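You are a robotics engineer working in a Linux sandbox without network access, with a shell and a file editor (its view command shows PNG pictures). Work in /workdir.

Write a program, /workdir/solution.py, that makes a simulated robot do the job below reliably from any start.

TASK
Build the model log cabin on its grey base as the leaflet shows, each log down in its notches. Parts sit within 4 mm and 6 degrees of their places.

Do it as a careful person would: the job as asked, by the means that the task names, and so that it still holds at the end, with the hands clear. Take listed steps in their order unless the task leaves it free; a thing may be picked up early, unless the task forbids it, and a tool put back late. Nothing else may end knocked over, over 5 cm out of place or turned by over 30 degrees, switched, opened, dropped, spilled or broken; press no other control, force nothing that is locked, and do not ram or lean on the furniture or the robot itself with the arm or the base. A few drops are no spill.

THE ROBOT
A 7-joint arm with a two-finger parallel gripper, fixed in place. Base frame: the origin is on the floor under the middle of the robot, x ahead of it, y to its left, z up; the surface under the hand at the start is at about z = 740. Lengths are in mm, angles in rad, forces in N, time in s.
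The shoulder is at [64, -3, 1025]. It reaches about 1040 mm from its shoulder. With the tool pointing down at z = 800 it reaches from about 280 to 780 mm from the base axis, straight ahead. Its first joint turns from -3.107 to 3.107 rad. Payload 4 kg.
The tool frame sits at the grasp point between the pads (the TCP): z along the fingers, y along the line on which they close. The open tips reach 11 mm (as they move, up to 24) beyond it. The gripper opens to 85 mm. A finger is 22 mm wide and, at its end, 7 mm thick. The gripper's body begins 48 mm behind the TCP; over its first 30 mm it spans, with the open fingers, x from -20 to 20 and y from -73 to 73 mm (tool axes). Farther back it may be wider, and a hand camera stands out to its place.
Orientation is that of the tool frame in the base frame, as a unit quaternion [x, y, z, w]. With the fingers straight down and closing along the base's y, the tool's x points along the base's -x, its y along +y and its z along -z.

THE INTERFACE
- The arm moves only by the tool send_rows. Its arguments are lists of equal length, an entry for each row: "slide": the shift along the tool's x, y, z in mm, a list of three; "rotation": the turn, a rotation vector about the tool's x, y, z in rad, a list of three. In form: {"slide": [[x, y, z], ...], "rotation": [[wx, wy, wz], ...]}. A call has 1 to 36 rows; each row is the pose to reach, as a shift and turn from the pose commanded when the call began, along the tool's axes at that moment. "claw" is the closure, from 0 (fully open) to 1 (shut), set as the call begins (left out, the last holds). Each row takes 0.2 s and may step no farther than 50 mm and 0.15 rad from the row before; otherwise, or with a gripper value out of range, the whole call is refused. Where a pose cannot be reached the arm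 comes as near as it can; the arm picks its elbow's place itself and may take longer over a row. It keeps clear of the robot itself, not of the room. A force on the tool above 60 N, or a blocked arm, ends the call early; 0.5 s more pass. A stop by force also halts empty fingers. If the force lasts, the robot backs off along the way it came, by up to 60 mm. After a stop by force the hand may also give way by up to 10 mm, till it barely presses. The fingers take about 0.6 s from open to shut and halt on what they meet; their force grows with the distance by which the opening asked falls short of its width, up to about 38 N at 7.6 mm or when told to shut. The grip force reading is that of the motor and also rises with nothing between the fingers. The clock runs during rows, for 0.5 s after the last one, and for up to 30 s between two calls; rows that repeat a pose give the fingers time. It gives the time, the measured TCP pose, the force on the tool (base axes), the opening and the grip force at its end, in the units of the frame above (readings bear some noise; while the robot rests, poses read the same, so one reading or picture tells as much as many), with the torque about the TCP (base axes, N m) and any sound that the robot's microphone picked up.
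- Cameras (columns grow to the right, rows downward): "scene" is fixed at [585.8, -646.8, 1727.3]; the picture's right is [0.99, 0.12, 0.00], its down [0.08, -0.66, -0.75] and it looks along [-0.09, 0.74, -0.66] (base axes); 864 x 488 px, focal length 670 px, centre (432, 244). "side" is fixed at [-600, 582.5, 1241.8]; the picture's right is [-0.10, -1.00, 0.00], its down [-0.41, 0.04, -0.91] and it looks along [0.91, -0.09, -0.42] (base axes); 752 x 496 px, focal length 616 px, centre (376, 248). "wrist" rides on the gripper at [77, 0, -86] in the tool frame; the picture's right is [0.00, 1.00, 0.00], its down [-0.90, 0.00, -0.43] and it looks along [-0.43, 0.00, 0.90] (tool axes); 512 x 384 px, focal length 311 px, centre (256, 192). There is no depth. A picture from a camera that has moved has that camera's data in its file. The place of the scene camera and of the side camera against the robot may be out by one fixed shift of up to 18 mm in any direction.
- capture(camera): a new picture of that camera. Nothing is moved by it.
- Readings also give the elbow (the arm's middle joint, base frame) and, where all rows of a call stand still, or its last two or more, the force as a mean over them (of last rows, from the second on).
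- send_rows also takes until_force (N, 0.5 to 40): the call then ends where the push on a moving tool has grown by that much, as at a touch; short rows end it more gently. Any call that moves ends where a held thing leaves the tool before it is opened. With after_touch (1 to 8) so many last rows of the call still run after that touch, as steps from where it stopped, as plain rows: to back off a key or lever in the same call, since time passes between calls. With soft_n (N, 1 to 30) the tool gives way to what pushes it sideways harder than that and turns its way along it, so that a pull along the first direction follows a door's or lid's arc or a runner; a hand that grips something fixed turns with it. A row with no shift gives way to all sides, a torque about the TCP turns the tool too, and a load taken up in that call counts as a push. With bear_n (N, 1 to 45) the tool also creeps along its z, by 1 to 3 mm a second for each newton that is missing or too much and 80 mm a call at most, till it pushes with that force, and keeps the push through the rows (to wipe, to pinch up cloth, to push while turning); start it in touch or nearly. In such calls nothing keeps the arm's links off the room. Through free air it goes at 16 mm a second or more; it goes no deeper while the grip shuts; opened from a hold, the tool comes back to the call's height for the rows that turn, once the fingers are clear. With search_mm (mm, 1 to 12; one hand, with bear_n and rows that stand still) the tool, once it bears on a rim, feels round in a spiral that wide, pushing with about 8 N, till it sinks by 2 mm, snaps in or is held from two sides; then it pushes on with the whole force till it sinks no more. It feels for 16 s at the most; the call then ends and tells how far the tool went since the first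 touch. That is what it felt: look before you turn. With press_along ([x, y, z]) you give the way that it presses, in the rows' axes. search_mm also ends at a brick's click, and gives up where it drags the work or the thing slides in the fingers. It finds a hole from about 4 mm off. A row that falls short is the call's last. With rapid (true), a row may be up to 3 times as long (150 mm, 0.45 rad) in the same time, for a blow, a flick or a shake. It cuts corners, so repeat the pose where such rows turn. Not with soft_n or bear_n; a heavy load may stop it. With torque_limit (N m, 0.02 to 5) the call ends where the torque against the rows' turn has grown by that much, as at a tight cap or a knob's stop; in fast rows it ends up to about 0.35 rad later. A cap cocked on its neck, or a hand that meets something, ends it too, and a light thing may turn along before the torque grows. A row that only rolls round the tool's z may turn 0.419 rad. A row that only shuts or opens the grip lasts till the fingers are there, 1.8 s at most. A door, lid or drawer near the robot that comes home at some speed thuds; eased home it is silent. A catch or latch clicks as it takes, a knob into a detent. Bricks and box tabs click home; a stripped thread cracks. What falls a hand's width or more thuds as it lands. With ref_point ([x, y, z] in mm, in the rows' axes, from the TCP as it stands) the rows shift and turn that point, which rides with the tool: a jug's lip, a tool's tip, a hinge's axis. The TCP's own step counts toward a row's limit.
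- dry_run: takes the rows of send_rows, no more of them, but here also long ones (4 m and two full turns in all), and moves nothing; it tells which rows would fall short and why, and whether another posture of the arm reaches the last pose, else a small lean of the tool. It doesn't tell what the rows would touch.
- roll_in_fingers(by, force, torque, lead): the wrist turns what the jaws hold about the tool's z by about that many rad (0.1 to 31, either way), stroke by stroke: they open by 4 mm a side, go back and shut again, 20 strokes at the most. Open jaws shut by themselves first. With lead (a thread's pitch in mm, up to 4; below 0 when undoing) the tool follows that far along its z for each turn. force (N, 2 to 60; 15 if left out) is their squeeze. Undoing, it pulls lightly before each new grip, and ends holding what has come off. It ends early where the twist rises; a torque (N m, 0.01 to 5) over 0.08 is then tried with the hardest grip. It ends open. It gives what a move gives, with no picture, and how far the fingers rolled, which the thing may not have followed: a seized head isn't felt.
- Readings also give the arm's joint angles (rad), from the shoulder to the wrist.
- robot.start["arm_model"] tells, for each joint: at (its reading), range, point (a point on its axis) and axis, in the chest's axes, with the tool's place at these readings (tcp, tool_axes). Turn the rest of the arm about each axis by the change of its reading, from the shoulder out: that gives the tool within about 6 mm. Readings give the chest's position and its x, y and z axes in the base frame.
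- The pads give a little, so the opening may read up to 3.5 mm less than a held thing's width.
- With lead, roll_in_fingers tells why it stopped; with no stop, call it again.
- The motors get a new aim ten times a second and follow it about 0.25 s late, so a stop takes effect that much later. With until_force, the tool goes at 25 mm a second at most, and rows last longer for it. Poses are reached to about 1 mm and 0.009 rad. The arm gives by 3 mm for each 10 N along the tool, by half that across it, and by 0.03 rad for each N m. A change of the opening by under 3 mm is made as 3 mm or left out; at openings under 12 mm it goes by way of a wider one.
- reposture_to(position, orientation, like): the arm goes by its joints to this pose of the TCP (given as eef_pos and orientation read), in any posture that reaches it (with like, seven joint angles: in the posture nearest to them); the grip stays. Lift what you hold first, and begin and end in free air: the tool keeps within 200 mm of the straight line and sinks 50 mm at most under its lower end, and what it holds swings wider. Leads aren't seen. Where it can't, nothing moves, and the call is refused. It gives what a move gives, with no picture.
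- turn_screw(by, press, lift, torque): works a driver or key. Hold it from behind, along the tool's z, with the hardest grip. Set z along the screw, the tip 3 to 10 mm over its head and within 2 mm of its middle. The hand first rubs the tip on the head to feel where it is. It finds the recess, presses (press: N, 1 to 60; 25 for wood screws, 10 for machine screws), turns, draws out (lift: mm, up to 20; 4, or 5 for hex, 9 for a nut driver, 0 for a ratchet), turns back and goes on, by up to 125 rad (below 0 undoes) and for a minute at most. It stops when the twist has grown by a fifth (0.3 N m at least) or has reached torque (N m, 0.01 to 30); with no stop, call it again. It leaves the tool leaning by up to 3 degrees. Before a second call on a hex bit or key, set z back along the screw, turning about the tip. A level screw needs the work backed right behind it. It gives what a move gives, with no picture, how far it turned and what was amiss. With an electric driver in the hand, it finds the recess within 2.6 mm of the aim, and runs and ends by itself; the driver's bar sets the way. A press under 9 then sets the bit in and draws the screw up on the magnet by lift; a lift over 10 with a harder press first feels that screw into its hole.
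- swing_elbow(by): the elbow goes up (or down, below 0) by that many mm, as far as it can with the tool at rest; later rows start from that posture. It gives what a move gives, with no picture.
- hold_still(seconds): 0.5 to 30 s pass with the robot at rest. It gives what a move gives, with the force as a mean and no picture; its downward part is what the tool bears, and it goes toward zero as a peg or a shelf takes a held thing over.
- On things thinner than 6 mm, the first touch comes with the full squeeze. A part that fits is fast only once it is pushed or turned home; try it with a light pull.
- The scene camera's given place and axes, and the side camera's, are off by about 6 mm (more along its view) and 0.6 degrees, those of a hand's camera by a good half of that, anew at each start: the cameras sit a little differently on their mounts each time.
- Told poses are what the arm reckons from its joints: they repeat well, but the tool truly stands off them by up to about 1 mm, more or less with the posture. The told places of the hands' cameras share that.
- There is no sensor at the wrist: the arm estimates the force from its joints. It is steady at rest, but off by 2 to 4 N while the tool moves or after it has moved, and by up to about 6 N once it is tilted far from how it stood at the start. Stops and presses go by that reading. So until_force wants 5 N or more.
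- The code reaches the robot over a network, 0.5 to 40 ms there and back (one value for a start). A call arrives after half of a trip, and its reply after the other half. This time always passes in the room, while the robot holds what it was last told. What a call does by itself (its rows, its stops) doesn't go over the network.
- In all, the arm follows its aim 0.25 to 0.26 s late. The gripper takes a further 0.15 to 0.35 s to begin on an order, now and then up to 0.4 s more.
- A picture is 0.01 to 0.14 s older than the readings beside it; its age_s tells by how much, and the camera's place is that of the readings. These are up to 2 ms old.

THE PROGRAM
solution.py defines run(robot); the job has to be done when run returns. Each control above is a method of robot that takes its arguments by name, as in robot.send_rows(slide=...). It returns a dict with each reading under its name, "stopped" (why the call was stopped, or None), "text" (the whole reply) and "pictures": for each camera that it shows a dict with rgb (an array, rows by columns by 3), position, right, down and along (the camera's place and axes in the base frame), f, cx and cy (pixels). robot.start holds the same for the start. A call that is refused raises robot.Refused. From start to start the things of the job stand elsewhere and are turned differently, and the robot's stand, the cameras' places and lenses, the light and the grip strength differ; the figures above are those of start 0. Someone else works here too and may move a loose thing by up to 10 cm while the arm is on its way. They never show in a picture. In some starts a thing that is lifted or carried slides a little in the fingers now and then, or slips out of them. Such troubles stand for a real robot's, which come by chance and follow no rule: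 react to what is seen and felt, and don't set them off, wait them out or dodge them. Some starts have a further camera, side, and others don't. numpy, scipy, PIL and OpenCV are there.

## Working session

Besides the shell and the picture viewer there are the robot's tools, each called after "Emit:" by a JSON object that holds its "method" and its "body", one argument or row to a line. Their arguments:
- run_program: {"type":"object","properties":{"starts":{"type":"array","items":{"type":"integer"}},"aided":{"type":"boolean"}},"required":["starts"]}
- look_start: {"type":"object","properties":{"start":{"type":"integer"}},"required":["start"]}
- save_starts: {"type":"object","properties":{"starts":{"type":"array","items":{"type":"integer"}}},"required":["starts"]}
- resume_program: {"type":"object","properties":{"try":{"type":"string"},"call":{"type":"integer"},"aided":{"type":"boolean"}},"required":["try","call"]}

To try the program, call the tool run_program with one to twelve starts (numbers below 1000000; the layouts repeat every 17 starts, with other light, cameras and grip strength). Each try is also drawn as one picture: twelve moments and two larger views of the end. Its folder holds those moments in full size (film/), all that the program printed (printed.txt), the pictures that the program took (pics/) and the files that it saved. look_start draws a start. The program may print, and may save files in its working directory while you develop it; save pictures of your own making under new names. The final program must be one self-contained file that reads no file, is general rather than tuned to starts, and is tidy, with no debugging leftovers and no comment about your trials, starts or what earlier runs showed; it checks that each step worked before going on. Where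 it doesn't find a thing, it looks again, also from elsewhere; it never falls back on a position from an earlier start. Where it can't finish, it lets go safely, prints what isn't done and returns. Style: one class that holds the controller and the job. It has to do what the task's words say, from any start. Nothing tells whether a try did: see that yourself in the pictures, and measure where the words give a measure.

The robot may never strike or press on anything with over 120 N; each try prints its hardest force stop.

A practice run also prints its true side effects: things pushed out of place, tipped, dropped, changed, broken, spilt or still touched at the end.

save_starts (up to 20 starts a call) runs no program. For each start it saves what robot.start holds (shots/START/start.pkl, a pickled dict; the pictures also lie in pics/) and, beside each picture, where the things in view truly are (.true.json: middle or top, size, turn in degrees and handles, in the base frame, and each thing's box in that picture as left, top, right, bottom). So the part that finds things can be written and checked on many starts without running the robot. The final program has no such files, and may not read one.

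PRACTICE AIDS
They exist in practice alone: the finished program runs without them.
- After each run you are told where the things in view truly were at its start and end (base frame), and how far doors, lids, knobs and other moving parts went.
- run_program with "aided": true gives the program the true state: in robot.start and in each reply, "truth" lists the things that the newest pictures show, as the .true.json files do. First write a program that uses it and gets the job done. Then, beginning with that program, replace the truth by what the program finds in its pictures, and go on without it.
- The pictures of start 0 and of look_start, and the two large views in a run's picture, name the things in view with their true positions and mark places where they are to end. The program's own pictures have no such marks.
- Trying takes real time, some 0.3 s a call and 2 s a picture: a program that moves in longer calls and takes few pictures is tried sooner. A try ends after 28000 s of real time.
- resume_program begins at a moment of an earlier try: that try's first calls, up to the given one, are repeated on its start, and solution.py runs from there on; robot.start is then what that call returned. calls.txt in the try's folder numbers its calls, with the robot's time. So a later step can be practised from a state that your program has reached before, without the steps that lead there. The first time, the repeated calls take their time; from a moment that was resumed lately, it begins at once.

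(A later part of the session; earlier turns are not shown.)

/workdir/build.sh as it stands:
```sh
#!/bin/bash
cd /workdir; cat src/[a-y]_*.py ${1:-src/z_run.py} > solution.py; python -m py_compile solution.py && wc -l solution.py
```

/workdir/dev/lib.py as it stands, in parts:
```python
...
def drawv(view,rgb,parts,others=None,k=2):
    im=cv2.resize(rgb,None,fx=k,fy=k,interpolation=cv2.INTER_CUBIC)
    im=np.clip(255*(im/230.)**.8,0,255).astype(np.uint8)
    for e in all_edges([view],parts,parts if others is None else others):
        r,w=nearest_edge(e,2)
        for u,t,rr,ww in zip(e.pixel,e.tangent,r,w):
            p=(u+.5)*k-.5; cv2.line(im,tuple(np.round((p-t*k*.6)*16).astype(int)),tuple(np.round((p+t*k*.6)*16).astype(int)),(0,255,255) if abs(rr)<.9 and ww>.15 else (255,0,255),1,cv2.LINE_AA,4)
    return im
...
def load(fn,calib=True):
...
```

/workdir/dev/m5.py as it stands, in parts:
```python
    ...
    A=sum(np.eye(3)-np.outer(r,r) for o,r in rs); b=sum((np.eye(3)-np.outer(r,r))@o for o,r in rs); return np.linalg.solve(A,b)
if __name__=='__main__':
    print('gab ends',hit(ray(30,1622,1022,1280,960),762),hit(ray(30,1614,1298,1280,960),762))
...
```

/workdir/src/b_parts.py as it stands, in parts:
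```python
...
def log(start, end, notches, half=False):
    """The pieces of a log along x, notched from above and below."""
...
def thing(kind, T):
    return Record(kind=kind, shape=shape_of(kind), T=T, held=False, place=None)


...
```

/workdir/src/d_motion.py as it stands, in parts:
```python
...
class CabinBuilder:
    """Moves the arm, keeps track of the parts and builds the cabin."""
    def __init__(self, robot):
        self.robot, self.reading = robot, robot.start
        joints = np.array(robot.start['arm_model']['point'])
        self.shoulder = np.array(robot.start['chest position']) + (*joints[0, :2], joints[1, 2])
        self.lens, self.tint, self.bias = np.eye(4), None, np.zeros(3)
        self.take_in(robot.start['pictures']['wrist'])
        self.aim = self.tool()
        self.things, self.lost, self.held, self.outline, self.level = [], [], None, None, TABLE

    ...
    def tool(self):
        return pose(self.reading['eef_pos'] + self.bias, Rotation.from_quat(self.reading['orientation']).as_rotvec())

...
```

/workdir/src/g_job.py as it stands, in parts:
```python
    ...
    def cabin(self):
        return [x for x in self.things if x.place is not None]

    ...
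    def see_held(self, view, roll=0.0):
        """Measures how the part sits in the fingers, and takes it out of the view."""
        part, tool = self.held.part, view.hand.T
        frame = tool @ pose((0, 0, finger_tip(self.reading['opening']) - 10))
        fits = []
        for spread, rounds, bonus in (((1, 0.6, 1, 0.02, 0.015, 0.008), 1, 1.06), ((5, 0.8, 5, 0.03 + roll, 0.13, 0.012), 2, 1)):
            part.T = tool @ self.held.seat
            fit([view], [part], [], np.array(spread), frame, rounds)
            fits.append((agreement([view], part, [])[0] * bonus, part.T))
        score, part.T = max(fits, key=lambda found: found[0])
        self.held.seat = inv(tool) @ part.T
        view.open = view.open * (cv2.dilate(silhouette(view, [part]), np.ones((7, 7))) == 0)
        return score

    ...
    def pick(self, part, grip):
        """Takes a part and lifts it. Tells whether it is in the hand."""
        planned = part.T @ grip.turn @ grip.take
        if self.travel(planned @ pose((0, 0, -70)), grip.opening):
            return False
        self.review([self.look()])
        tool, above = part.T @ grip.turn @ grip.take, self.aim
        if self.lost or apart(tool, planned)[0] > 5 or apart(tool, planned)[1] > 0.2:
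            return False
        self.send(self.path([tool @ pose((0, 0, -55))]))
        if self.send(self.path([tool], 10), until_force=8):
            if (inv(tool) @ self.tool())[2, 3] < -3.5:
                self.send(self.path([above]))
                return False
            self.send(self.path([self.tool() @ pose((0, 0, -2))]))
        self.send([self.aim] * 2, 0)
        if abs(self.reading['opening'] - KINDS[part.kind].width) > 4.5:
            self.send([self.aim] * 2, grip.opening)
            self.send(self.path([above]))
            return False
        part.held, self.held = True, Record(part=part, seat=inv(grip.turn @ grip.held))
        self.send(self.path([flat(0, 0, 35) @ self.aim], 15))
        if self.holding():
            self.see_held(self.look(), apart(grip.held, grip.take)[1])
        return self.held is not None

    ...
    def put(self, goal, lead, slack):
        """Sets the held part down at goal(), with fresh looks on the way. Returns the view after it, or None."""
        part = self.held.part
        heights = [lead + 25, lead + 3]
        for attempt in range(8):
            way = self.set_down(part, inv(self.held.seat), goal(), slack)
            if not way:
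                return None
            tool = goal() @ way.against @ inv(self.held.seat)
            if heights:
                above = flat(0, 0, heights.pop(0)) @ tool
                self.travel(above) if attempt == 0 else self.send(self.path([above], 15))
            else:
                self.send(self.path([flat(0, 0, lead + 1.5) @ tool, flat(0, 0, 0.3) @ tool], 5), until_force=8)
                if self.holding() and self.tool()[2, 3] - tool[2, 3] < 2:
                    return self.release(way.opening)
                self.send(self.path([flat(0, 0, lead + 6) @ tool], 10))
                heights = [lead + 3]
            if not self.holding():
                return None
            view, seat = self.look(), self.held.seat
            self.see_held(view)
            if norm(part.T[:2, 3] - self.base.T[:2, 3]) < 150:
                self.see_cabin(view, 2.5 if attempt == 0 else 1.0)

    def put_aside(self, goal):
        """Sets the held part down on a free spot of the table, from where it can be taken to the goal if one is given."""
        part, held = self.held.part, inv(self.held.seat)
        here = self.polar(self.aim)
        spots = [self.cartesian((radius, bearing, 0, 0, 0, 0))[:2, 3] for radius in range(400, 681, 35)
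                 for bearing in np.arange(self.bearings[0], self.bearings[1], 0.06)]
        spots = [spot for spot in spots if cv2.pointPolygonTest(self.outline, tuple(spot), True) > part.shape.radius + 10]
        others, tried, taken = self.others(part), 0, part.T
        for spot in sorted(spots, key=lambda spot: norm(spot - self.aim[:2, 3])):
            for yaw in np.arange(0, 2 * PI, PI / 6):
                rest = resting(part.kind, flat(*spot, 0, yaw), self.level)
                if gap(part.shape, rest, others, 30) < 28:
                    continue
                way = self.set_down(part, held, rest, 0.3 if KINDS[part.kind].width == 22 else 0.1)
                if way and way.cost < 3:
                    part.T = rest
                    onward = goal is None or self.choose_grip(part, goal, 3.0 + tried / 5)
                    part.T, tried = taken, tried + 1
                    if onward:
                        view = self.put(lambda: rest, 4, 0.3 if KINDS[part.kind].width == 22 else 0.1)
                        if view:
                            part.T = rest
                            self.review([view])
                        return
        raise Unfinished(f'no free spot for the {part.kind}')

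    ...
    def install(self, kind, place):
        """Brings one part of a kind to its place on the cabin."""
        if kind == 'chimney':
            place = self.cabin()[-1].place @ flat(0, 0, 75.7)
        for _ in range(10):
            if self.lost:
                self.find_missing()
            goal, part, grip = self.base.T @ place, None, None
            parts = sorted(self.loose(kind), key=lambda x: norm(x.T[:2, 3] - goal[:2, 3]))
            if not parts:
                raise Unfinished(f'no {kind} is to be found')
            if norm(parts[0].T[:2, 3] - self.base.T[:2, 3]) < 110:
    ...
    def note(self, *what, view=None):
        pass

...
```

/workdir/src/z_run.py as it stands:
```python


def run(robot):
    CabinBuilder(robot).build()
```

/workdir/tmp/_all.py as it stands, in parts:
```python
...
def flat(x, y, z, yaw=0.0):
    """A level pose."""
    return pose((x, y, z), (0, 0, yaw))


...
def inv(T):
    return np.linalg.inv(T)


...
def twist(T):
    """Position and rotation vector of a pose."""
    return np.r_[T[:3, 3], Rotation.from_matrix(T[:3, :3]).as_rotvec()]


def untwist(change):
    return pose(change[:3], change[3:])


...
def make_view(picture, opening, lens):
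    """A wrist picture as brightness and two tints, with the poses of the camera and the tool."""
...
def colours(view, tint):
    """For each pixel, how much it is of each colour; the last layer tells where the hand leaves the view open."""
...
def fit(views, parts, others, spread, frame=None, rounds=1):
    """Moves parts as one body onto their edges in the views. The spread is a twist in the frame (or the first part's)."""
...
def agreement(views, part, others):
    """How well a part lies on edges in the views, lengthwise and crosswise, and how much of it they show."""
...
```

View /workdir/runs/007_start6/film.png

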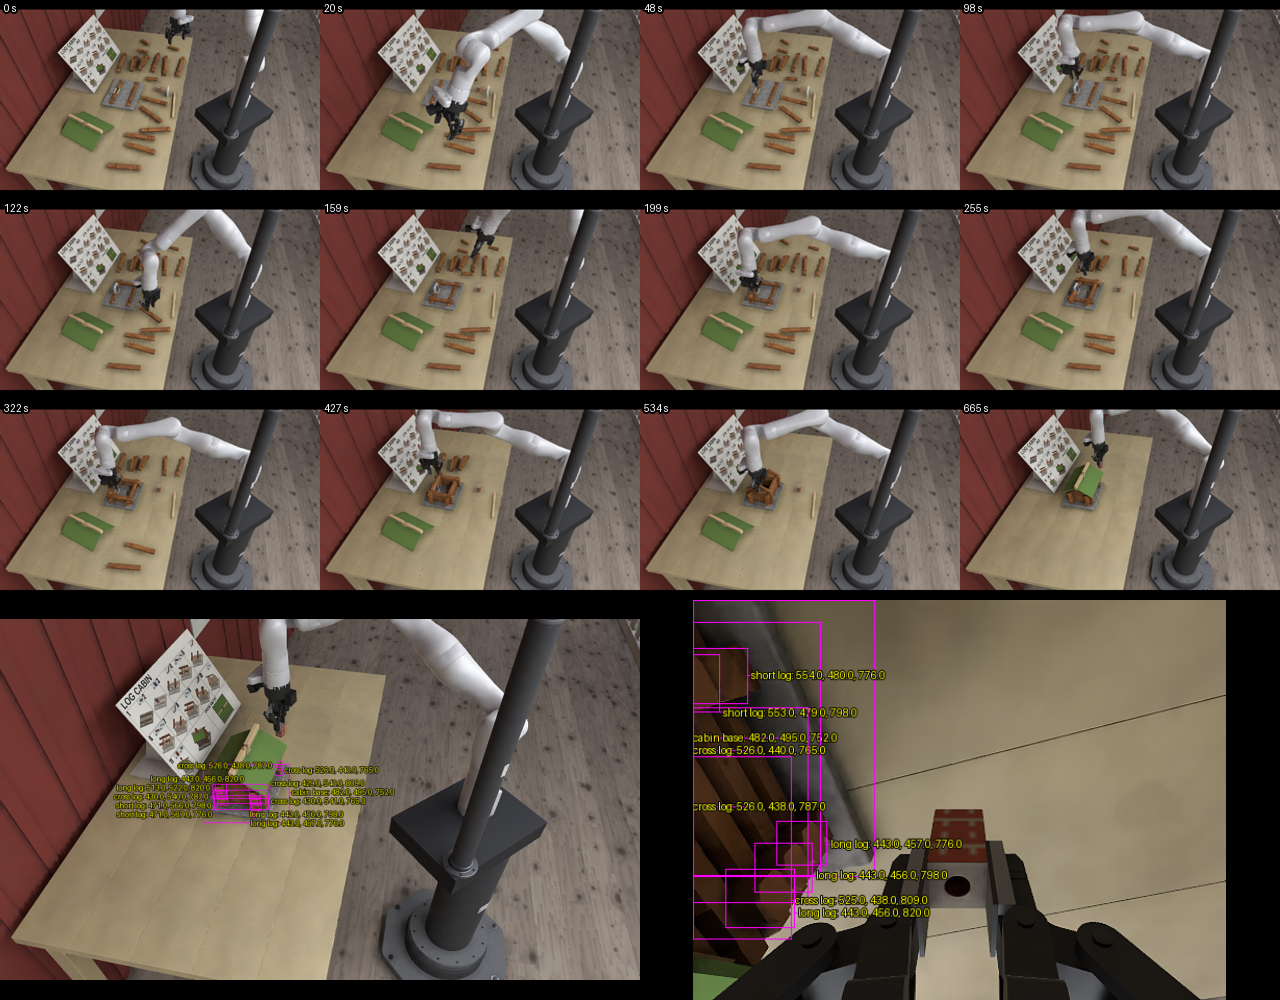

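```bash
cd /workdir; cat dev/mont.py; cat > dev/rp.py <<'E'
from lib import *
class Trace:
    def __init__(s,run):
        s.start,s.log,s.states=pickle.load(open(glob.glob(f'/workdir/runs/{run}*/trace.pkl')[0],'rb'))
    def state(s,n,tag=None,first=False):
        c=[x for x in s.states if x['n']<=n and (tag is None or x['tag'].strip()==tag)]
        if first: c=[x for x in c if x['n']==c[-1]['n']]; return c[0]
        return c[-1]
    def reading(s,n):
        for name,k,o in s.log[:n][::-1]:
            if 'opening' in o and name!='capture': return o
        return s.start
    def view(s,n,st=None):
        st=st or s.state(n); name,k,o=s.log[n-1]; assert name=='capture',name
        p=o['pictures']['wrist']; v=make_view(p,s.reading(n)['opening'],st['lens']); v.rgb=p['rgb']; v.colours=colours(v,st['tint']); return v
    def things(s,st):
        L=[]
        for k,T,h,p in st['things']:
            t=thing(k,T); t.held=h; t.place=p; L.append(t)
        return L
    def builder(s,n,st=None):
        st=st or s.state(n); b=CabinBuilder(Record(start=s.start)); b.lens,b.tint,b.level,b.outline=st['lens'],st['tint'],st['level'],st['outline']
        b.things=s.things(st); b.base=next(x for x in b.things if x.kind=='base'); b.reading=s.reading(n); b.aim=b.tool()
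        h=[x for x in b.things if x.held]
        if h: b.held=Record(part=h[0],seat=st['seat'])
        return b
    def draw(s,n,k=1.25,st=None):
        st=st or s.state(n); v=s.view(n,st); L=s.things(st)
        im=drawv(v,v.rgb,L,L,k); cv2.putText(im,str(n),(5,18),0,.6,(255,255,0),2); return im
if __name__=='__main__':
    t=Trace(sys.argv[1]); ims=[t.draw(int(n),float(sys.argv[2])) for n in sys.argv[3:]]
    c=2 if len(ims)>1 else 1
    while len(ims)%c: ims.append(ims[0]*0)
    cv2.imwrite('/workdir/tmp/o.png',np.vstack([np.hstack(ims[i:i+c]) for i in range(0,len(ims),c)])[...,::-1])
E
cd dev; python rp.py 007_start6 1.25 295 299 329 367
```

```text
import cv2,numpy as np
def mont(ims,fn,cols=2,s=1.0,bgr=False):
    ims=[cv2.resize(np.ascontiguousarray(i if bgr else i[...,::-1]),None,fx=s,fy=s,interpolation=cv2.INTER_CUBIC) if s!=1 else np.ascontiguousarray(i if bgr else i[...,::-1]) for i in ims]
    H=max(i.shape[0] for i in ims);W=max(i.shape[1] for i in ims)
    ims=[cv2.copyMakeBorder(i,0,H-i.shape[0],0,W-i.shape[1],0) for i in ims]
    while len(ims)%cols: ims.append(np.zeros_like(ims[0]))
    cv2.imwrite(fn,np.vstack([np.hstack(ims[i:i+cols]) for i in range(0,len(ims),cols)]))
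```

View /workdir/tmp/o.png

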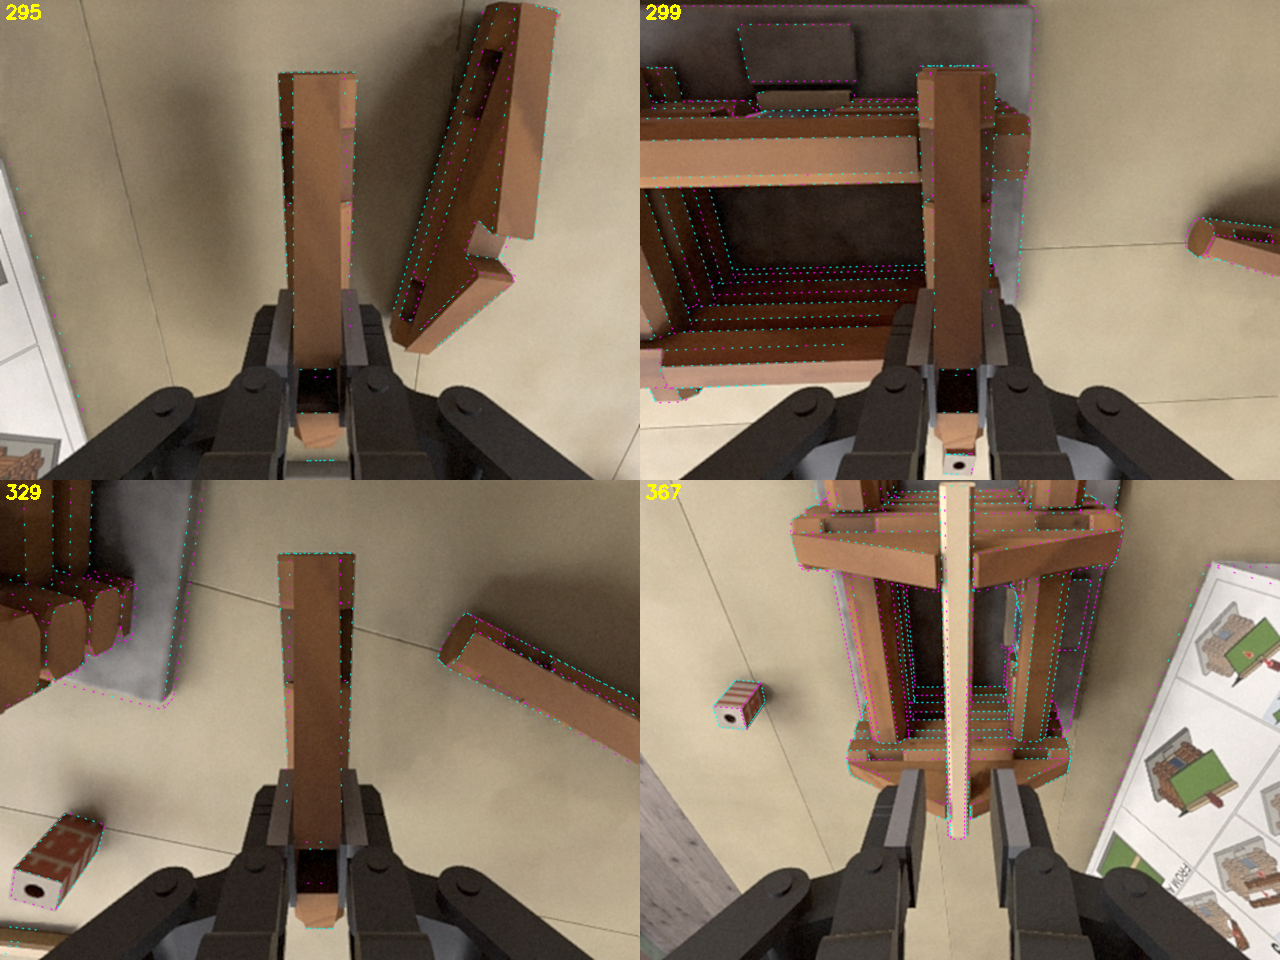

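```bash
cd /workdir; python - <<'E'
import re
s=open('src/g_job.py').read()
s=s.replace("place = self.cabin()[-1].place @ flat(0, 0, 75.7)","place = next(x for x in self.cabin() if x.kind == 'roof').place @ flat(0, 0, 75.7)")
old=s[s.index("        fits = []\n"):s.index("        self.held.seat = inv(tool) @ part.T\n")]
new='''        fits = []
        for spread, rounds, bonus in (((0.3, 0.4, 0.3, 0.015, 0.004, 0.005), 0, 1.2), ((5, 0.8, 5, 0.03 + roll, 0.13, 0.012), 2, 1)):
            part.T = tool @ self.held.seat
            fit([view], [part], [], np.array(spread), frame, rounds)
            fits.append((agreement([view], part, [])[0] * bonus, part.T))
        self.note('  alt', fits[0][0] / 1.2, fits[1][0], twist(inv(fits[0][1]) @ fits[1][1]))
        score, part.T = max(fits, key=lambda found: found[0])
'''
s=s.replace(old,new)
s=s.replace("""        part.held, self.held = True, Record(part=part, seat=inv(grip.turn @ grip.held))
""","""        miss = untwist(twist(inv(tool) @ self.tool()) * (1, 0, 1, 0, 1, 0))
        part.held, self.held = True, Record(part=part, seat=inv(grip.turn @ grip.held @ miss))
""")
s=s.replace("self.tool()[2, 3] - tool[2, 3] < 2:","self.tool()[2, 3] - tool[2, 3] < 2.8:")
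s=s.replace("3.0 + tried / 5","3.0 + tried")
open('src/g_job.py','w').write(s)
E
./build.sh dev/dbg.py
```

```text
1195 solution.py
```

Emit:
{"method": "run_program", "body": {
  "starts": [0,1,2,3],
  "aided": true
}}

```text
start 0: the program ran to its end; ended at 511 s after 313 calls; force stops 0; side effects: none; picture: runs/008_start0/film.png
truly, at the start (base frame, mm): cabin base middle [448.0, 519.0, 752.0], turned -45.0 degrees; cabin door middle [336.0, 424.0, 767.0], turned -39.0 degrees; cross log middle [216.0, 511.0, 751.0], turned -135.0 degrees; cross log middle [206.0, 590.0, 751.0], turned 42.0 degrees; long log middle [454.0, 205.0, 751.0], turned 125.0 degrees; short log middle [781.0, 212.0, 751.0], turned -148.0 degrees; short log middle [566.0, 262.0, 751.0], turned -11.0 degrees; cross log middle [120.0, 590.0, 751.0], turned -140.0 degrees; cross log middle [83.0, 635.0, 751.0], turned 44.0 degrees; long log middle [494.0, 251.0, 751.0], turned -44.0 degrees; short log middle [548.0, 118.0, 751.0], turned -136.0 degrees; short log middle [698.0, 160.0, 751.0], turned -76.0 degrees; cross log middle [71.0, 701.0, 751.0], turned 49.0 degrees; cross log middle [32.0, 822.0, 751.0], turned -110.0 degrees; long log middle [624.0, 372.0, 751.0], turned 136.0 degrees; long log middle [725.0, 69.0, 751.0], turned -145.0 degrees
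truly, at the end (base frame, mm): cabin base middle [448.0, 519.0, 752.0], turned -45.0 degrees; cabin door middle [419.0, 489.0, 781.0], turned -45.0 degrees; cross log middle [404.0, 573.0, 765.0], turned -135.0 degrees; cross log middle [503.0, 474.0, 765.0], turned 45.0 degrees; long log middle [419.0, 489.0, 820.0], turned -45.0 degrees; short log middle [461.0, 447.0, 798.0], turned -45.0 degrees; short log middle [378.0, 531.0, 776.0], turned 135.0 degrees; cross log middle [404.0, 572.0, 787.0], turned -135.0 degrees; cross log middle [502.0, 473.0, 787.0], turned 45.0 degrees; long log middle [487.0, 557.0, 798.0], turned 135.0 degrees; short log middle [461.0, 447.0, 776.0], turned -45.0 degrees; short log middle [378.0, 531.0, 798.0], turned 135.0 degrees; cross log middle [404.0, 573.0, 809.0], turned 45.0 degrees; cross log middle [503.0, 473.0, 809.0], turned -135.0 degrees; long log middle [488.0, 557.0, 776.0], turned -45.0 degrees; long log middle [487.0, 556.0, 820.0], turned -45.0 degrees
Not finished: the roof cannot be grasped

start 1: the program ran to its end; ended at 294 s after 185 calls; force stops 0; side effects: none; picture: runs/008_start1/film.png
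truly, at the start (base frame, mm): cabin base middle [492.0, 355.0, 752.0], turned -39.0 degrees; cabin door middle [368.0, 245.0, 767.0], turned -73.0 degrees; cross log middle [216.0, 674.0, 751.0], turned 146.0 degrees; cross log middle [230.0, 354.0, 751.0], turned 67.0 degrees; long log middle [544.0, -34.0, 751.0], turned -52.0 degrees; short log middle [811.0, -115.0, 751.0], turned -153.0 degrees; short log middle [660.0, -115.0, 751.0], turned -159.0 degrees; cross log middle [176.0, 417.0, 751.0], turned 51.0 degrees; cross log middle [31.0, 640.0, 751.0], turned 176.0 degrees; long log middle [546.0, 51.0, 751.0], turned -45.0 degrees; short log middle [767.0, -38.0, 751.0], turned 53.0 degrees; short log middle [881.0, 6.0, 751.0], turned -13.0 degrees; cross log middle [127.0, 534.0, 751.0], turned 49.0 degrees; cross log middle [62.0, 543.0, 751.0], turned 45.0 degrees; long log middle [595.0, 87.0, 751.0], turned -43.0 degrees; long log middle [611.0, 134.0, 751.0], turned -43.0 degrees
truly, at the end (base frame, mm): cabin base middle [492.0, 355.0, 752.0], turned -39.0 degrees; cabin door middle [465.0, 322.0, 781.0], turned 141.0 degrees; cross log middle [549.0, 316.0, 787.0], turned 51.0 degrees; cross log middle [440.0, 403.0, 765.0], turned 51.0 degrees; long log middle [544.0, -34.0, 751.0], turned -52.0 degrees; short log middle [811.0, -115.0, 751.0], turned -153.0 degrees; short log middle [511.0, 285.0, 776.0], turned -39.0 degrees; cross log middle [550.0, 316.0, 765.0], turned 51.0 degrees; cross log middle [31.0, 640.0, 751.0], turned 176.0 degrees; long log middle [546.0, 51.0, 751.0], turned -45.0 degrees; short log middle [419.0, 360.0, 776.0], turned 141.0 degrees; short log middle [881.0, 6.0, 751.0], turned -13.0 degrees; cross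 log middle [441.0, 404.0, 787.0], turned 51.0 degrees; cross log middle [62.0, 543.0, 751.0], turned 45.0 degrees; long log middle [595.0, 87.0, 751.0], turned -43.0 degrees; long log middle [525.0, 397.0, 776.0], turned -39.0 degrees
Not finished: the short log does not go into its place

start 2: the program ran to its end; ended at 704 s after 477 calls; force stops 0; side effects: none; picture: runs/008_start2/film.png
truly, at the start (base frame, mm): cabin base middle [476.0, 360.0, 752.0], turned -36.0 degrees; cabin door middle [440.0, 175.0, 767.0], turned -72.0 degrees; cross log middle [216.0, 394.0, 751.0], turned -49.0 degrees; cross log middle [83.0, 380.0, 751.0], turned -47.0 degrees; long log middle [509.0, 5.0, 751.0], turned -57.0 degrees; short log middle [696.0, -146.0, 751.0], turned -140.0 degrees; short log middle [750.0, -31.0, 751.0], turned -159.0 degrees; cross log middle [358.0, 269.0, 751.0], turned 141.0 degrees; cross log middle [139.0, 488.0, 751.0], turned 39.0 degrees; long log middle [549.0, 58.0, 751.0], turned -39.0 degrees; short log middle [795.0, 119.0, 751.0], turned -164.0 degrees; short log middle [744.0, 258.0, 751.0], turned -40.0 degrees; cross log middle [80.0, 633.0, 751.0], turned 45.0 degrees; cross log middle [108.0, 560.0, 751.0], turned 38.0 degrees; long log middle [584.0, 89.0, 751.0], turned -45.0 degrees; long log middle [615.0, 140.0, 751.0], turned -34.0 degrees
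truly, at the end (base frame, mm): cabin base middle [476.0, 360.0, 752.0], turned -36.0 degrees; cabin door middle [452.0, 327.0, 781.0], turned 144.0 degrees; cross log middle [536.0, 324.0, 765.0], turned -126.0 degrees; cross log middle [536.0, 325.0, 787.0], turned -126.0 degrees; long log middle [507.0, 404.0, 820.0], turned -36.0 degrees; short log middle [403.0, 361.0, 798.0], turned 144.0 degrees; short log middle [500.0, 292.0, 776.0], turned -36.0 degrees; cross log middle [423.0, 406.0, 765.0], turned -126.0 degrees; cross log middle [423.0, 406.0, 787.0], turned 54.0 degrees; long log middle [451.0, 326.0, 820.0], turned -36.0 degrees; short log middle [403.0, 361.0, 776.0], turned 144.0 degrees; short log middle [499.0, 292.0, 798.0], turned -36.0 degrees; cross log middle [536.0, 325.0, 809.0], turned 54.0 degrees; cross log middle [422.0, 406.0, 809.0], turned 54.0 degrees; long log middle [507.0, 405.0, 798.0], turned -36.0 degrees; long log middle [508.0, 404.0, 776.0], turned -36.0 degrees
The cabin is built.

start 3: the program ran to its end; ended at 707 s after 446 calls; force stops 0; side effects: none; picture: runs/008_start3/film.png
truly, at the start (base frame, mm): cabin base middle [709.0, 25.0, 752.0], turned -4.0 degrees; cabin door middle [528.0, -94.0, 767.0], turned -108.0 degrees; cross log middle [529.0, 166.0, 751.0], turned 0.0 degrees; cross log middle [541.0, 226.0, 751.0], turned 174.0 degrees; long log middle [450.0, -279.0, 751.0], turned -88.0 degrees; short log middle [485.0, -441.0, 751.0], turned -57.0 degrees; short log middle [614.0, -470.0, 751.0], turned -108.0 degrees; cross log middle [550.0, 281.0, 751.0], turned -8.0 degrees; cross log middle [548.0, 358.0, 751.0], turned 168.0 degrees; long log middle [503.0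, -252.0, 751.0], turned -91.0 degrees; short log middle [724.0, -321.0, 751.0], turned 99.0 degrees; short log middle [499.0, -569.0, 751.0], turned 174.0 degrees; cross log middle [486.0, 529.0, 751.0], turned -46.0 degrees; cross log middle [625.0, 523.0, 751.0], turned -114.0 degrees; long log middle [578.0, -298.0, 751.0], turned -90.0 degrees; long log middle [627.0, -274.0, 751.0], turned -86.0 degrees
truly, at the end (base frame, mm): cabin base middle [709.0, 25.0, 752.0], turned -4.0 degrees; cabin door middle [705.0, -16.0, 781.0], turned 176.0 degrees; cross log middle [639.0, 36.0, 765.0], turned 86.0 degrees; cross log middle [779.0, 26.0, 765.0], turned -94.0 degrees; long log middle [712.0, 78.0, 820.0], turned -5.0 degrees; short log middle [765.0, -21.0, 776.0], turned -5.0 degrees; short log middle [646.0, -12.0, 798.0], turned 176.0 degrees; cross log middle [639.0, 36.0, 787.0], turned 86.0 degrees; cross log middle [778.0, 26.0, 787.0], turned -95.0 degrees; long log middle [712.0, 79.0, 798.0], turned -4.0 degrees; short log middle [646.0, -12.0, 776.0], turned 176.0 degrees; short log middle [764.0, -22.0, 798.0], turned -4.0 degrees; cross log middle [778.0, 25.0, 809.0], turned -94.0 degrees; cross log middle [639.0, 36.0, 809.0], turned -94.0 degrees; long log middle [705.0, -17.0, 820.0], turned -5.0 degrees; long log middle [713.0, 79.0, 776.0], turned -4.0 degrees
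Not finished: the chimney does not go into its place
```

```bash
cd /workdir; for k in 0 1 2 3; do echo == $k; grep -E "FORGET|ASIDE|confirm|detect|short err|end |sound|heard" runs/008_start$k/log.txt | cut -c1-200 | tail -n 14; done; echo; tail -n 32 runs/008_start1/log.txt | cut -c1-170
```

```text
== 0
249 286s    send None err [ 0.07  0.83  0.52  0.17 -0.03  0.  ] F [-0.1, -2.4, 0.2] open 21.8 
256 292s    send None err [-0.22 -0.41  0.46  0.11  0.01 -0.12] F [-0.5, -1.5, 0.9] open 32.4 
257 293s    send None err [-0.11 -0.29  0.29  0.1   0.01 -0.11] F [-0.1, -2.2, 0.2] open 21.8 
264 301s    send None err [-0.57  0.01  0.02  0.05 -0.12  0.22] F [-1.5, -1.3, -1.9] open 21.8 
271 307s    send None err [-0.04 -0.27  0.11  0.18  0.12 -0.2 ] F [-0.7, -1.6, -0.2] open 24.6 
272 307s    send None err [-0.06 -0.09 -0.01  0.15  0.1  -0.17] F [-0.8, -1.8, 0.0] open 12.1 
279 319s    send None err [ 0.07  0.35 -1.07 -0.1  -0.09  0.02] F [-0.6, -2.4, 2.7] open 12.1 
286 325s    send None err [ 0.22  0.14  0.59 -0.12 -0.28  0.01] F [0.3, -2.9, 0.9] open 24.6 
287 326s    send None err [-0.04 -0.02  0.4  -0.08 -0.13  0.01] F [-0.5, -1.7, 0.8] open 12.1 
294 336s    send None err [ 0.02 -0.33  0.66 -0.06  0.29  0.19] F [-0.1, -0.2, 0.4] open 12.1 
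301 342s    send None err [ 0.2   0.22  0.46 -0.23 -0.12  0.14] F [0.0, -1.2, 1.2] open 21.1 
302 342s    send None err [ 0.04  0.24  0.19 -0.19 -0.1  -0.39] F [0.3, -2.9, 1.3] open 12.1 
309 349s    send None err [-0.16  0.26  1.12 -0.01  0.15  0.2 ] F [-1.4, -1.8, 0.8] open 12.1 
313 352s end [-0.6  -1.47 -3.42  6.01  3.37 -5.27] 738.97 510.9
== 1
153 193s    send None err [-0.28  0.55 -0.13  0.03  0.12  0.1 ] F [1.8, -0.1, 0.2] open 32.4 
154 194s    send None err [-0.24  0.47  0.09  0.03  0.1   0.08] F [1.8, -0.1, 0.3] open 22.4 
161 201s    send None err [-0.39  0.33 -1.06 -0.05  0.39  0.21] F [0.9, 0.5, 2.0] open 22.0 
166 205s  confirm short log True [880.43   5.4  750.51] [ -0.09  -0.06  -0.01   0.    -0.   179.75] 0.62
168 206s  confirm short log True [880.57   5.22 750.5 ] [  -0.18    0.14   -0.01    0.01    0.   -180.  ] 0.61
170 208s  confirm short log True [880.25   5.34 750.47] [ -0.34   0.05  -0.03  -0.    -0.01 179.88] 0.61
172 209s  confirm short log True [880.6    5.19 750.45] [  -0.38    0.06   -0.02   -0.     -0.   -179.8 ] 0.62
174 210s  confirm short log True [880.51   5.26 750.43] [ -0.11   0.04  -0.02  -0.    -0.   179.79] 0.61
176 211s  confirm short log True [880.58   5.35 750.41] [  -0.05   -0.1    -0.02   -0.     -0.01 -179.92] 0.59
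178 212s  confirm short log True [880.25   5.24 750.42] [  -0.3    -0.18    0.      0.      0.   -179.96] 0.62
180 214s  confirm short log True [880.44   5.15 750.39] [ -0.21   0.05  -0.02   0.01  -0.01 179.76] 0.59
182 215s  confirm short log True [880.27   5.25 750.38] [  -0.19    0.06   -0.02   -0.      0.   -179.87] 0.62
184 216s  confirm short log True [880.38   5.14 750.36] [ -0.13   0.09  -0.02   0.    -0.   179.92] 0.57
185 216s end [-0.3   2.21 -6.33 -3.55  2.81 -2.91] 739.45 293.5
== 2
414 451s    send stopped in row 5: the force on the tool changed by as much as was asked; the commanded pose now lies on the row's line, as far along as the tool got err [-0.51 -0.26 -7.18 -0.03  0.38
419 455s    send stopped in row 5: the force on the tool changed by as much as was asked; the commanded pose now lies on the row's line, as far along as the tool got err [-1.33 -0.4  -7.04  0.2   0.27
423 457s ASIDE
428 464s    send None err [-0.46 -0.36 -1.88 -0.03  0.17  0.15] F [1.0, 2.8, 0.8] open 14.0 
435 468s    send None err [-0.24  0.06  0.37  0.   -0.22  0.01] F [-0.1, 3.6, -1.0] open 24.5 
436 468s    send None err [-0.2   0.05  0.11  0.1  -0.13  0.  ] F [0.5, 4.0, -0.6] open 14.0 
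443 476s    send None err [ 0.4   0.31 -1.35 -0.05  0.08  0.27] F [0.4, 3.7, 1.0] open 14.0 
450 480s    send None err [-0.24  0.16  0.52 -0.06 -0.03 -0.3 ] F [1.8, 1.9, 1.0] open 24.5 
451 482s    send None err [-0.26  0.06  0.14  0.06 -0.06  0.21] F [2.7, 2.4, 0.7] open 14.0 
458 487s    send None err [ 0.45 -0.92 -2.24  0.08 -0.01  0.12] F [0.1, 3.7, 4.5] open 14.0 
465 493s    send None err [-0.66 -0.15  0.58  0.16 -0.02  0.16] F [0.5, 1.7, -0.5] open 31.5 
466 493s    send None err [-0.59 -0.22  0.49  0.14 -0.02  0.13] F [0.4, 1.7, -0.6] open 22.0 
473 500s    send None err [ 0.75 -0.01 -1.29  0.01 -0.09 -0.08] F [1.8, 2.1, 2.7] open 22.0 
477 502s end [ 0.96 -1.56  3.5  -3.85  5.83 -1.72] 739.61 703.5
== 3
409 436s  confirm chimney False [461.67  37.52 759.89] [-0. -0.  0. -0. -0. -0.] 0.11
409 436s FORGET chimney [461.67  37.52 759.89]
415 440s detect chimney:0.20@468,55 missing []
417 441s  confirm chimney False [467.66  55.18 759.9 ] [ 0. -0.  0.  0. -0. -0.] 0.06
417 441s FORGET chimney [467.66  55.18 759.9 ]
423 445s detect chimney:0.23@463,43 missing []
425 447s  confirm chimney False [462.6   42.65 759.9 ] [-0.  0.  0. -0.  0. -0.] 0.05
425 447s FORGET chimney [462.6   42.65 759.9 ]
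431 450s detect chimney:0.19@461,38 missing []
435 453s    send None err [ 0.17 -0.46 -2.23  0.14  0.09  0.09] F [-1.4, -0.1, 7.3] open 31.6 
436 456s    send None err [ 0.78  0.65 -2.8   0.14  0.19  0.19] F [-0.8, -1.2, 8.1] open 0.0 
442 459s    send None err [-0.17  0.03 -2.04  0.37  0.06 -0.08] F [-0.5, 1.2, 8.2] open 31.2 
443 462s    send None err [ 0.92 -0.56 -2.54 -0.01  0.22 -0.07] F [0.2, 1.7, 8.5] open 0.0 
446 464s end [-4.06 -0.29  2.33  1.57 -1.37 -4.13] 739.9 706.7

156 195s   alt 0.36 0.55 [-0.18 -0.08  0.79  0.83  1.11  0.1 ]
156 195s  held 0.55 [-0.11 -0.3   0.78  0.99  1.12  0.13] 22.4
158 199s   alt 0.45 0.49 [ 0.31  0.08  0.43  0.37 -0.01 -0.01]
158 199s  held 0.53 [ 0.04  0.01 -0.    0.15 -0.01 -0.05] 22.4
158 199s  cabin [-1.02 -0.51 -0.02  0.06 -0.01  0.34]
160 200s   alt 0.4 0.51 [-0.01  0.1   0.99  0.2  -2.49  0.12]
160 200s  held 0.51 [ 0.03  0.11  0.99  0.3  -2.5   0.06] 22.0
160 200s  cabin [ 0.45  0.11  0.6   0.02  0.   -0.09]
161 201s    send None err [-0.39  0.33 -1.06 -0.05  0.39  0.21] F [0.9, 0.5, 2.0] open 22.0 
164 202s  cabin [-0.46  0.27 -0.15 -0.05  0.01 -0.11]
164 202s seated cross log 0.49 [-0.55 -0.76 -0.12 -0.06 -0.2   0.  ] 0.4
164 203s grip short log 0.86 0.0 -0.39 32
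166 205s  confirm short log True [880.43   5.4  750.51] [ -0.09  -0.06  -0.01   0.    -0.   179.75] 0.62
166 205s grip short log 1.12 0.0 0.39 32
168 206s  confirm short log True [880.57   5.22 750.5 ] [  -0.18    0.14   -0.01    0.01    0.   -180.  ] 0.61
168 206s grip short log 0.86 0.0 -0.39 32
170 208s  confirm short log True [880.25   5.34 750.47] [ -0.34   0.05  -0.03  -0.    -0.01 179.88] 0.61
170 208s grip short log 1.12 0.0 0.39 32
172 209s  confirm short log True [880.6    5.19 750.45] [  -0.38    0.06   -0.02   -0.     -0.   -179.8 ] 0.62
172 209s grip short log 0.86 0.0 -0.39 32
174 210s  confirm short log True [880.51   5.26 750.43] [ -0.11   0.04  -0.02  -0.    -0.   179.79] 0.61
174 210s grip short log 1.13 0.0 0.39 32
176 211s  confirm short log True [880.58   5.35 750.41] [  -0.05   -0.1    -0.02   -0.     -0.01 -179.92] 0.59
176 211s grip short log 0.86 0.0 -0.39 32
178 212s  confirm short log True [880.25   5.24 750.42] [  -0.3    -0.18    0.      0.      0.   -179.96] 0.62
178 212s grip short log 1.12 0.0 0.39 32
180 214s  confirm short log True [880.44   5.15 750.39] [ -0.21   0.05  -0.02   0.01  -0.01 179.76] 0.59
180 214s grip short log 0.87 0.0 -0.39 32
182 215s  confirm short log True [880.27   5.25 750.38] [  -0.19    0.06   -0.02   -0.      0.   -179.87] 0.62
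182 215s grip short log 1.12 0.0 0.39 32
184 216s  confirm short log True [880.38   5.14 750.36] [ -0.13   0.09  -0.02   0.    -0.   179.92] 0.57
185 216s end [-0.3   2.21 -6.33 -3.55  2.81 -2.91] 739.45 293.5
```

```bash
cd /workdir; tail -n 12 runs/008_start0/log.txt | cut -c1-170; echo;  tail -n 42 runs/008_start3/log.txt | cut -c1-170
```

```text
304 344s   alt 0.65 0.66 [ 0.2  -0.01 -1.79  0.1  -1.27 -0.  ]
304 344s  held 0.78 [ 0.    0.18 -0.02  0.01 -0.   -0.18] 12.1
306 346s   alt 0.62 0.61 [ 0.28 -0.1  -1.72 -0.09 -2.04  0.1 ]
306 346s  held 0.74 [ 0.    0.08  0.   -0.02 -0.01 -0.02] 12.1
306 346s  cabin [-0.57 -0.65  0.14  0.01 -0.04  0.14]
308 348s   alt 0.6 0.63 [ 0.29 -0.02 -0.08 -0.09 -2.73  0.14]
308 348s  held 0.72 [ 0.    0.    0.   -0.02 -0.    0.03] 12.1
308 348s  cabin [ 0.2   0.03 -0.28  0.01  0.01  0.02]
309 349s    send None err [-0.16  0.26  1.12 -0.01  0.15  0.2 ] F [-1.4, -1.8, 0.8] open 12.1 
312 351s  cabin [ 0.06  0.16  0.15 -0.02  0.03 -0.04]
312 351s seated beam 0.21 [ 0.01 -0.22  0.14  0.13 -0.03 -0.  ] 0.2
313 352s end [-0.6  -1.47 -3.42  6.01  3.37 -5.27] 738.97 510.9

362 404s grip chimney 0.29 0.0 0.1 31
366 407s    send None err [-0.79  0.15  0.57  0.14 -0.02 -0.25] F [-0.3, 0.7, 1.4] open 31.6 
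367 408s    send None err [-0.04  0.31  0.05  0.12 -0.01 -0.21] F [0.1, 0.8, 0.5] open 22.0 
369 409s   alt 0.46 0.82 [ 1.03 -0.18  2.82  0.04  0.91  0.02]
369 409s  held 0.82 [ 0.93 -0.22  2.87 -0.04  0.9   0.01] 22.0
370 410s    send stopped in row 9: the held thing left the tool; the commanded pose is now the measured one err [-229.86   -2.92   45.32    1.84   -0.39  -16.25] F [-1.9,
370 410s FORGET chimney [488.98  51.16 877.3 ]
376 414s detect chimney:0.25@465,57 missing []
376 414s grip chimney 0.06 0.0 -0.0 31
378 416s  confirm chimney False [465.08  57.07 759.91] [ 0. -0.  0.  0.  0.  0.] 0.07
378 416s FORGET chimney [465.08  57.07 759.91]
384 419s detect chimney:0.23@465,59 missing []
384 419s grip chimney 0.05 0.0 -0.0 31
388 422s    send None err [-0.49 -0.71 -2.37  0.    0.   -0.13] F [-0.2, 2.9, 7.6] open 31.2 
389 423s    send None err [ 0.34 -1.24 -2.51  0.24  0.08 -0.22] F [0.1, 0.9, 6.6] open 0.0 
391 424s grip chimney 0.05 0.0 -0.0 31
393 425s  confirm chimney False [464.95  58.23 759.91] [-0.  0.  0.  0.  0.  0.] 0.05
393 425s FORGET chimney [464.95  58.23 759.91]
399 429s detect chimney:0.22@462,39 missing []
399 429s grip chimney 0.06 0.0 -0.0 31
401 431s  confirm chimney False [461.57  38.76 759.88] [ 0.  0.  0.  0.  0. -0.] 0.1
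401 431s FORGET chimney [461.57  38.76 759.88]
407 435s detect chimney:0.20@462,38 missing []
407 435s grip chimney 0.06 0.0 -0.0 31
409 436s  confirm chimney False [461.67  37.52 759.89] [-0. -0.  0. -0. -0. -0.] 0.11
409 436s FORGET chimney [461.67  37.52 759.89]
415 440s detect chimney:0.20@468,55 missing []
415 440s grip chimney 0.05 0.0 -0.0 31
417 441s  confirm chimney False [467.66  55.18 759.9 ] [ 0. -0.  0.  0. -0. -0.] 0.06
417 441s FORGET chimney [467.66  55.18 759.9 ]
423 445s detect chimney:0.23@463,43 missing []
423 445s grip chimney 0.06 0.0 -0.0 31
425 447s  confirm chimney False [462.6   42.65 759.9 ] [-0.  0.  0. -0.  0. -0.] 0.05
425 447s FORGET chimney [462.6   42.65 759.9 ]
431 450s detect chimney:0.19@461,38 missing []
431 450s grip chimney 0.06 0.0 -0.0 31
435 453s    send None err [ 0.17 -0.46 -2.23  0.14  0.09  0.09] F [-1.4, -0.1, 7.3] open 31.6 
436 456s    send None err [ 0.78  0.65 -2.8   0.14  0.19  0.19] F [-0.8, -1.2, 8.1] open 0.0 
438 457s grip chimney 0.06 0.0 -0.0 31
442 459s    send None err [-0.17  0.03 -2.04  0.37  0.06 -0.08] F [-0.5, 1.2, 8.2] open 31.2 
443 462s    send None err [ 0.92 -0.56 -2.54 -0.01  0.22 -0.07] F [0.2, 1.7, 8.5] open 0.0 
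446 464s end [-4.06 -0.29  2.33  1.57 -1.37 -4.13] 739.9 706.7
```

```bash
cd /workdir; for k in 0 1 2 3; do echo == $k; grep -E "FORGET|ASIDE|confirm.*False|left the tool|send fell|send stop|sound|heard" runs/008_start$k/log.txt | cut -c1-60,150-260 | head -n 12; done; sed -n '/^39[0-9] .*grip roof/,/^423/p' runs/008_start2/log.txt | cut -c1-130; cd dev; python - <<'E'
from rp import *
t=Trace('008_start3')
print(t.log[369][2]['text'])
print(t.log[368][2]['truth'])
E
```

```text
== 0
== 1
== 2
211 268s    send stopped in row 5: the force on the tool cha as the tool got err [ 0.4  -0.59 -5.26 -0.08  0.09 -0.22] F [0.1, 2.4, 0.7] open 22.0 [0.569, 0.951, -0.363, 1
216 272s    send stopped in row 5: the force on the tool cha as the tool got err [ 0.74 -0.2  -5.38  0.19  0.09  0.19] F [0.9, 1.8, 0.0] open 22.0 [0.571, 0.951, -0.356, 1
220 274s ASIDE
375 416s    send stopped in row 5: the force on the tool cha as the tool got err [ 0.64 -0.07 -7.29  0.12  0.13 -0.1 ] F [1.7, 2.8, -0.1] open 14.0 [0.489, 0.726, -0.368, 
380 420s    send stopped in row 5: the force on the tool cha as the tool got err [-0.86 -0.37 -6.89  0.17  0.27  0.33] F [2.2, 2.2, 0.2] open 14.0 [0.463, 0.738, -0.382, 1
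385 424s    send stopped in row 5: the force on the tool cha as the tool got err [-0.92 -0.18 -6.74  0.13  0.47 -0.08] F [1.8, 3.4, 0.1] open 14.0 [0.433, 0.754, -0.398, 1
389 426s ASIDE
409 447s    send stopped in row 5: the force on the tool cha as the tool got err [-0.33 -0.45 -7.07  0.1   0.3   0.08] F [1.1, 2.1, -2.0] open 14.0 [0.503, 0.73, -0.361, 1
414 451s    send stopped in row 5: the force on the tool cha as the tool got err [-0.51 -0.26 -7.18 -0.03  0.38  0.21] F [1.3, 3.5, 0.4] open 14.0 [0.471, 0.742, -0.379, 1
419 455s    send stopped in row 5: the force on the tool cha as the tool got err [-1.33 -0.4  -7.04  0.2   0.27  0.14] F [-0.1, 3.0, 0.2] open 14.0 [0.436, 0.759, -0.396, 
423 457s ASIDE
== 3
143 185s    send stopped in row 6: the force on the tool cha as the tool got err [ -0.07  -0.1  -14.14   0.21  -0.1   -0.06] F [-0.6, -0.6, 0.6] open 31.6 [0.733, 0.904, 0
146 187s  confirm cross log False [551.66 280.47 751.13] [-0
146 187s FORGET cross log [551.66 280.47 751.13]
370 410s    send stopped in row 9: the held thing left the t.39  -16.25] F [-1.9, 1.1, 0.5] open 0.0 [0.34, 0.394, 0.311, 1.913, -0.199, 0.754, 0.284]
370 410s FORGET chimney [488.98  51.16 877.3 ]
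378 416s  confirm chimney False [465.08  57.07 759.91] [ 0. 
378 416s FORGET chimney [465.08  57.07 759.91]
393 425s  confirm chimney False [464.95  58.23 759.91] [-0. 
393 425s FORGET chimney [464.95  58.23 759.91]
401 431s  confirm chimney False [461.57  38.76 759.88] [ 0. 
401 431s FORGET chimney [461.57  38.76 759.88]
409 436s  confirm chimney False [461.67  37.52 759.89] [-0. 
397 434s grip roof 0.21 0.0 -0.0 24
401 436s    send None err [ 0.11 -0.24  0.48  0.16 -0.26  0.1 ] F [1.8, 3.8, -0.1] open 24.5 
402 437s    send None err [-0.04 -0.24  0.31  0.13 -0.22  0.09] F [1.9, 3.4, -0.9] open 14.0 
404 438s   alt 0.53 0.66 [-0.03 -0.56  1.57 -0.39 -0.09  0.02]
404 438s  held 0.66 [-0.24 -0.27  1.62  0.24 -0.06  0.14] 14.0
406 443s   alt 0.66 0.66 [ 0.03 -0.   -0.01  0.01 -0.05 -0.  ]
406 443s  held 0.8 [-0.13 -0.1  -0.01  0.01 -0.02  0.08] 14.0
406 443s  cabin [-6.7  -0.31 -0.29  0.08 -0.04  0.01]
408 445s   alt 0.65 0.65 [ 0.09 -0.03 -0.    0.01 -0.03  0.04]
408 445s  held 0.77 [ 0.09  0.06 -0.   -0.   -0.03 -0.05] 14.0
408 445s  cabin [ 1.18  0.04  0.29 -0.08  0.04  0.08]
409 447s    send stopped in row 5: the force on the tool changed by as much as was asked; the commanded pose now lies on the row's
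411 448s   alt 0.2 0.66 [ 2.78 -0.1  -1.08 -0.22 -2.92 -0.16]
411 448s  held 0.66 [ 2.88 -0.15 -1.1  -0.19 -2.95 -0.09] 14.0
411 448s  cabin [ 0.18 -0.    0.    0.   -0.    0.04]
413 449s   alt 0.66 0.66 [ 0.01 -0.   -0.01  0.   -0.03  0.  ]
413 449s  held 0.79 [ 0.01 -0.02 -0.01  0.01 -0.03  0.01] 14.0
413 449s  cabin [-1.6  -0.13 -0.02 -0.   -0.01  0.01]
414 451s    send stopped in row 5: the force on the tool changed by as much as was asked; the commanded pose now lies on the row's
416 452s   alt 0.21 0.66 [ 2.64  0.08 -1.17  0.02 -2.91  0.01]
416 452s  held 0.66 [ 2.76  0.01 -1.2  -0.   -2.95  0.01] 14.0
416 452s  cabin [-0.28  0.03 -0.    0.    0.   -0.13]
418 453s   alt 0.67 0.67 [ 0.06  0.01 -0.04  0.01 -0.1   0.  ]
418 453s  held 0.81 [ 0.13  0.18 -0.05  0.16 -0.09 -0.02] 14.0
418 453s  cabin [ 0.03  0.18 -0.02 -0.    0.    0.04]
419 455s    send stopped in row 5: the force on the tool changed by as much as was asked; the commanded pose now lies on the row's
421 456s   alt 0.29 0.67 [ 2.69 -0.02 -1.33 -0.11 -2.92 -0.03]
421 456s  held 0.67 [ 2.75 -0.06 -1.35 -0.15 -2.96 -0.04] 14.0
421 456s  cabin [-0.06 -0.05 -0.   -0.   -0.   -0.02]
423 457s   alt 0.66 0.66 [ 0.02 -0.02 -0.01  0.04 -0.04  0.  ]
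t: 592.1
eef_pos: [485.7, 51.4, 898.2]
orientation: [0.993, 0.102, 0.054, -0.006]
ft_force: [-1.9, 1.1, 0.5]
ft_torque: [-0.12, -0.28, -0.18]
opening: 0.0
gripper_force: 17.4
joint angles: [0.34, 0.394, 0.311, 1.913, -0.199, 0.754, 0.284]
elbow: [216.1, 49.0, 1412.2]
joints allow a turn about the tool's z of: [4.189, -4.014]
chest position: [0.1, -0.2, 1024.9]
chest axes: [[1.0, 0.0, 0.0], [0.0, 1.0, 0.0], [0.0, 0.0, 1.0]]
stopped in row 9: the held thing left the tool; the commanded pose is now the measured one
[{'name': 'cabin base', 'centre': [709.0, 25.0, 752.0], 'size': [224.0, 188.0, 25.0], 'yaw': -4.0, 'tilt': 0, 'foot_top_z': [740.0, 765.0]}, {'name': 'cabin door', 'centre': [705.0, -16.0, 781.0], 'size': [44.0, 12.0, 54.0], 'yaw': 176.0, 'tilt': 0, 'foot_top_z': [754.0, 808.0]}, {'name': 'cross log', 'centre': [639.0, 36.0, 765.0], 'size': [148.0, 22.0, 22.0], 'yaw': 86.0, 'tilt': 0, 'foot_top_z': [754.0, 776.0]}, {'name': 'cross log', 'centre': [779.0, 26.0, 765.0], 'size': [148.0, 22.0, 22.0], 'yaw': -94.0, 'tilt': 0, 'foot_top_z': [754.0, 776.0]}, {'name': 'long log', 'centre': [712.0, 78.0, 820.0], 'size': [192.0, 22.0, 22.0], 'yaw': -5.0, 'tilt': 0, 'foot_top_z': [809.0, 831.0]}, {'name': 'short log', 'centre': [765.0, -21.0, 776.0], 'size': [73.0, 22.0, 22.0], 'yaw': -5.0, 'tilt': 0, 'foot_top_z': [765.0, 787.0]}, {'name': 'short log', 'centre': [646.0, -12.0, 798.0], 'size': [73.0, 22.0, 22.0], 'yaw': 176.0, 'tilt': 0, 'foot_top_z': [787.0, 809.0]}, {'name': 'cross log', 'centre': [639.0, 36.0, 787.0], 'size': [148.0, 22.0, 22.0], 'yaw': 86.0, 'tilt': 0, 'foot_top_z': [776.0, 798.0]}, {'name': 'cross log', 'centre': [778.0, 26.0, 787.0], 'size': [148.0, 22.0, 22.0], 'yaw': -95.0, 'tilt': 0, 'foot_top_z': [776.0, 798.0]}, {'name': 'long log', 'centre': [712.0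, 79.0, 798.0], 'size': [192.0, 22.0, 22.0], 'yaw': -4.0, 'tilt': 0, 'foot_top_z': [787.0, 809.0]}, {'name': 'short log', 'centre': [646.0, -12.0, 776.0], 'size': [73.0, 22.0, 22.0], 'yaw': 176.0, 'tilt': 0, 'foot_top_z': [765.0, 787.0]}, {'name': 'short log', 'centre': [764.0, -22.0, 798.0], 'size': [73.0, 22.0, 22.0], 'yaw': -4.0, 'tilt': 0, 'foot_top_z': [787.0, 809.0]}, {'name': 'cross log', 'centre': [778.0, 25.0, 809.0], 'size': [148.0, 22.0, 22.0], 'yaw': -94.0, 'tilt': 0, 'foot_top_z': [798.0, 820.0]}, {'name': 'cross log', 'centre': [639.0, 36.0, 809.0], 'size': [148.0, 22.0, 22.0], 'yaw': -94.0, 'tilt': 0, 'foot_top_z': [798.0, 820.0]}, {'name': 'long log', 'centre': [705.0, -17.0, 820.0], 'size': [192.0, 22.0, 22.0], 'yaw': -5.0, 'tilt': 0, 'foot_top_z': [809.0, 831.0]}, {'name': 'long log', 'centre': [713.0, 79.0, 776.0], 'size': [192.0, 22.0, 22.0], 'yaw': -4.0, 'tilt': 0, 'foot_top_z': [765.0, 787.0]}]
```

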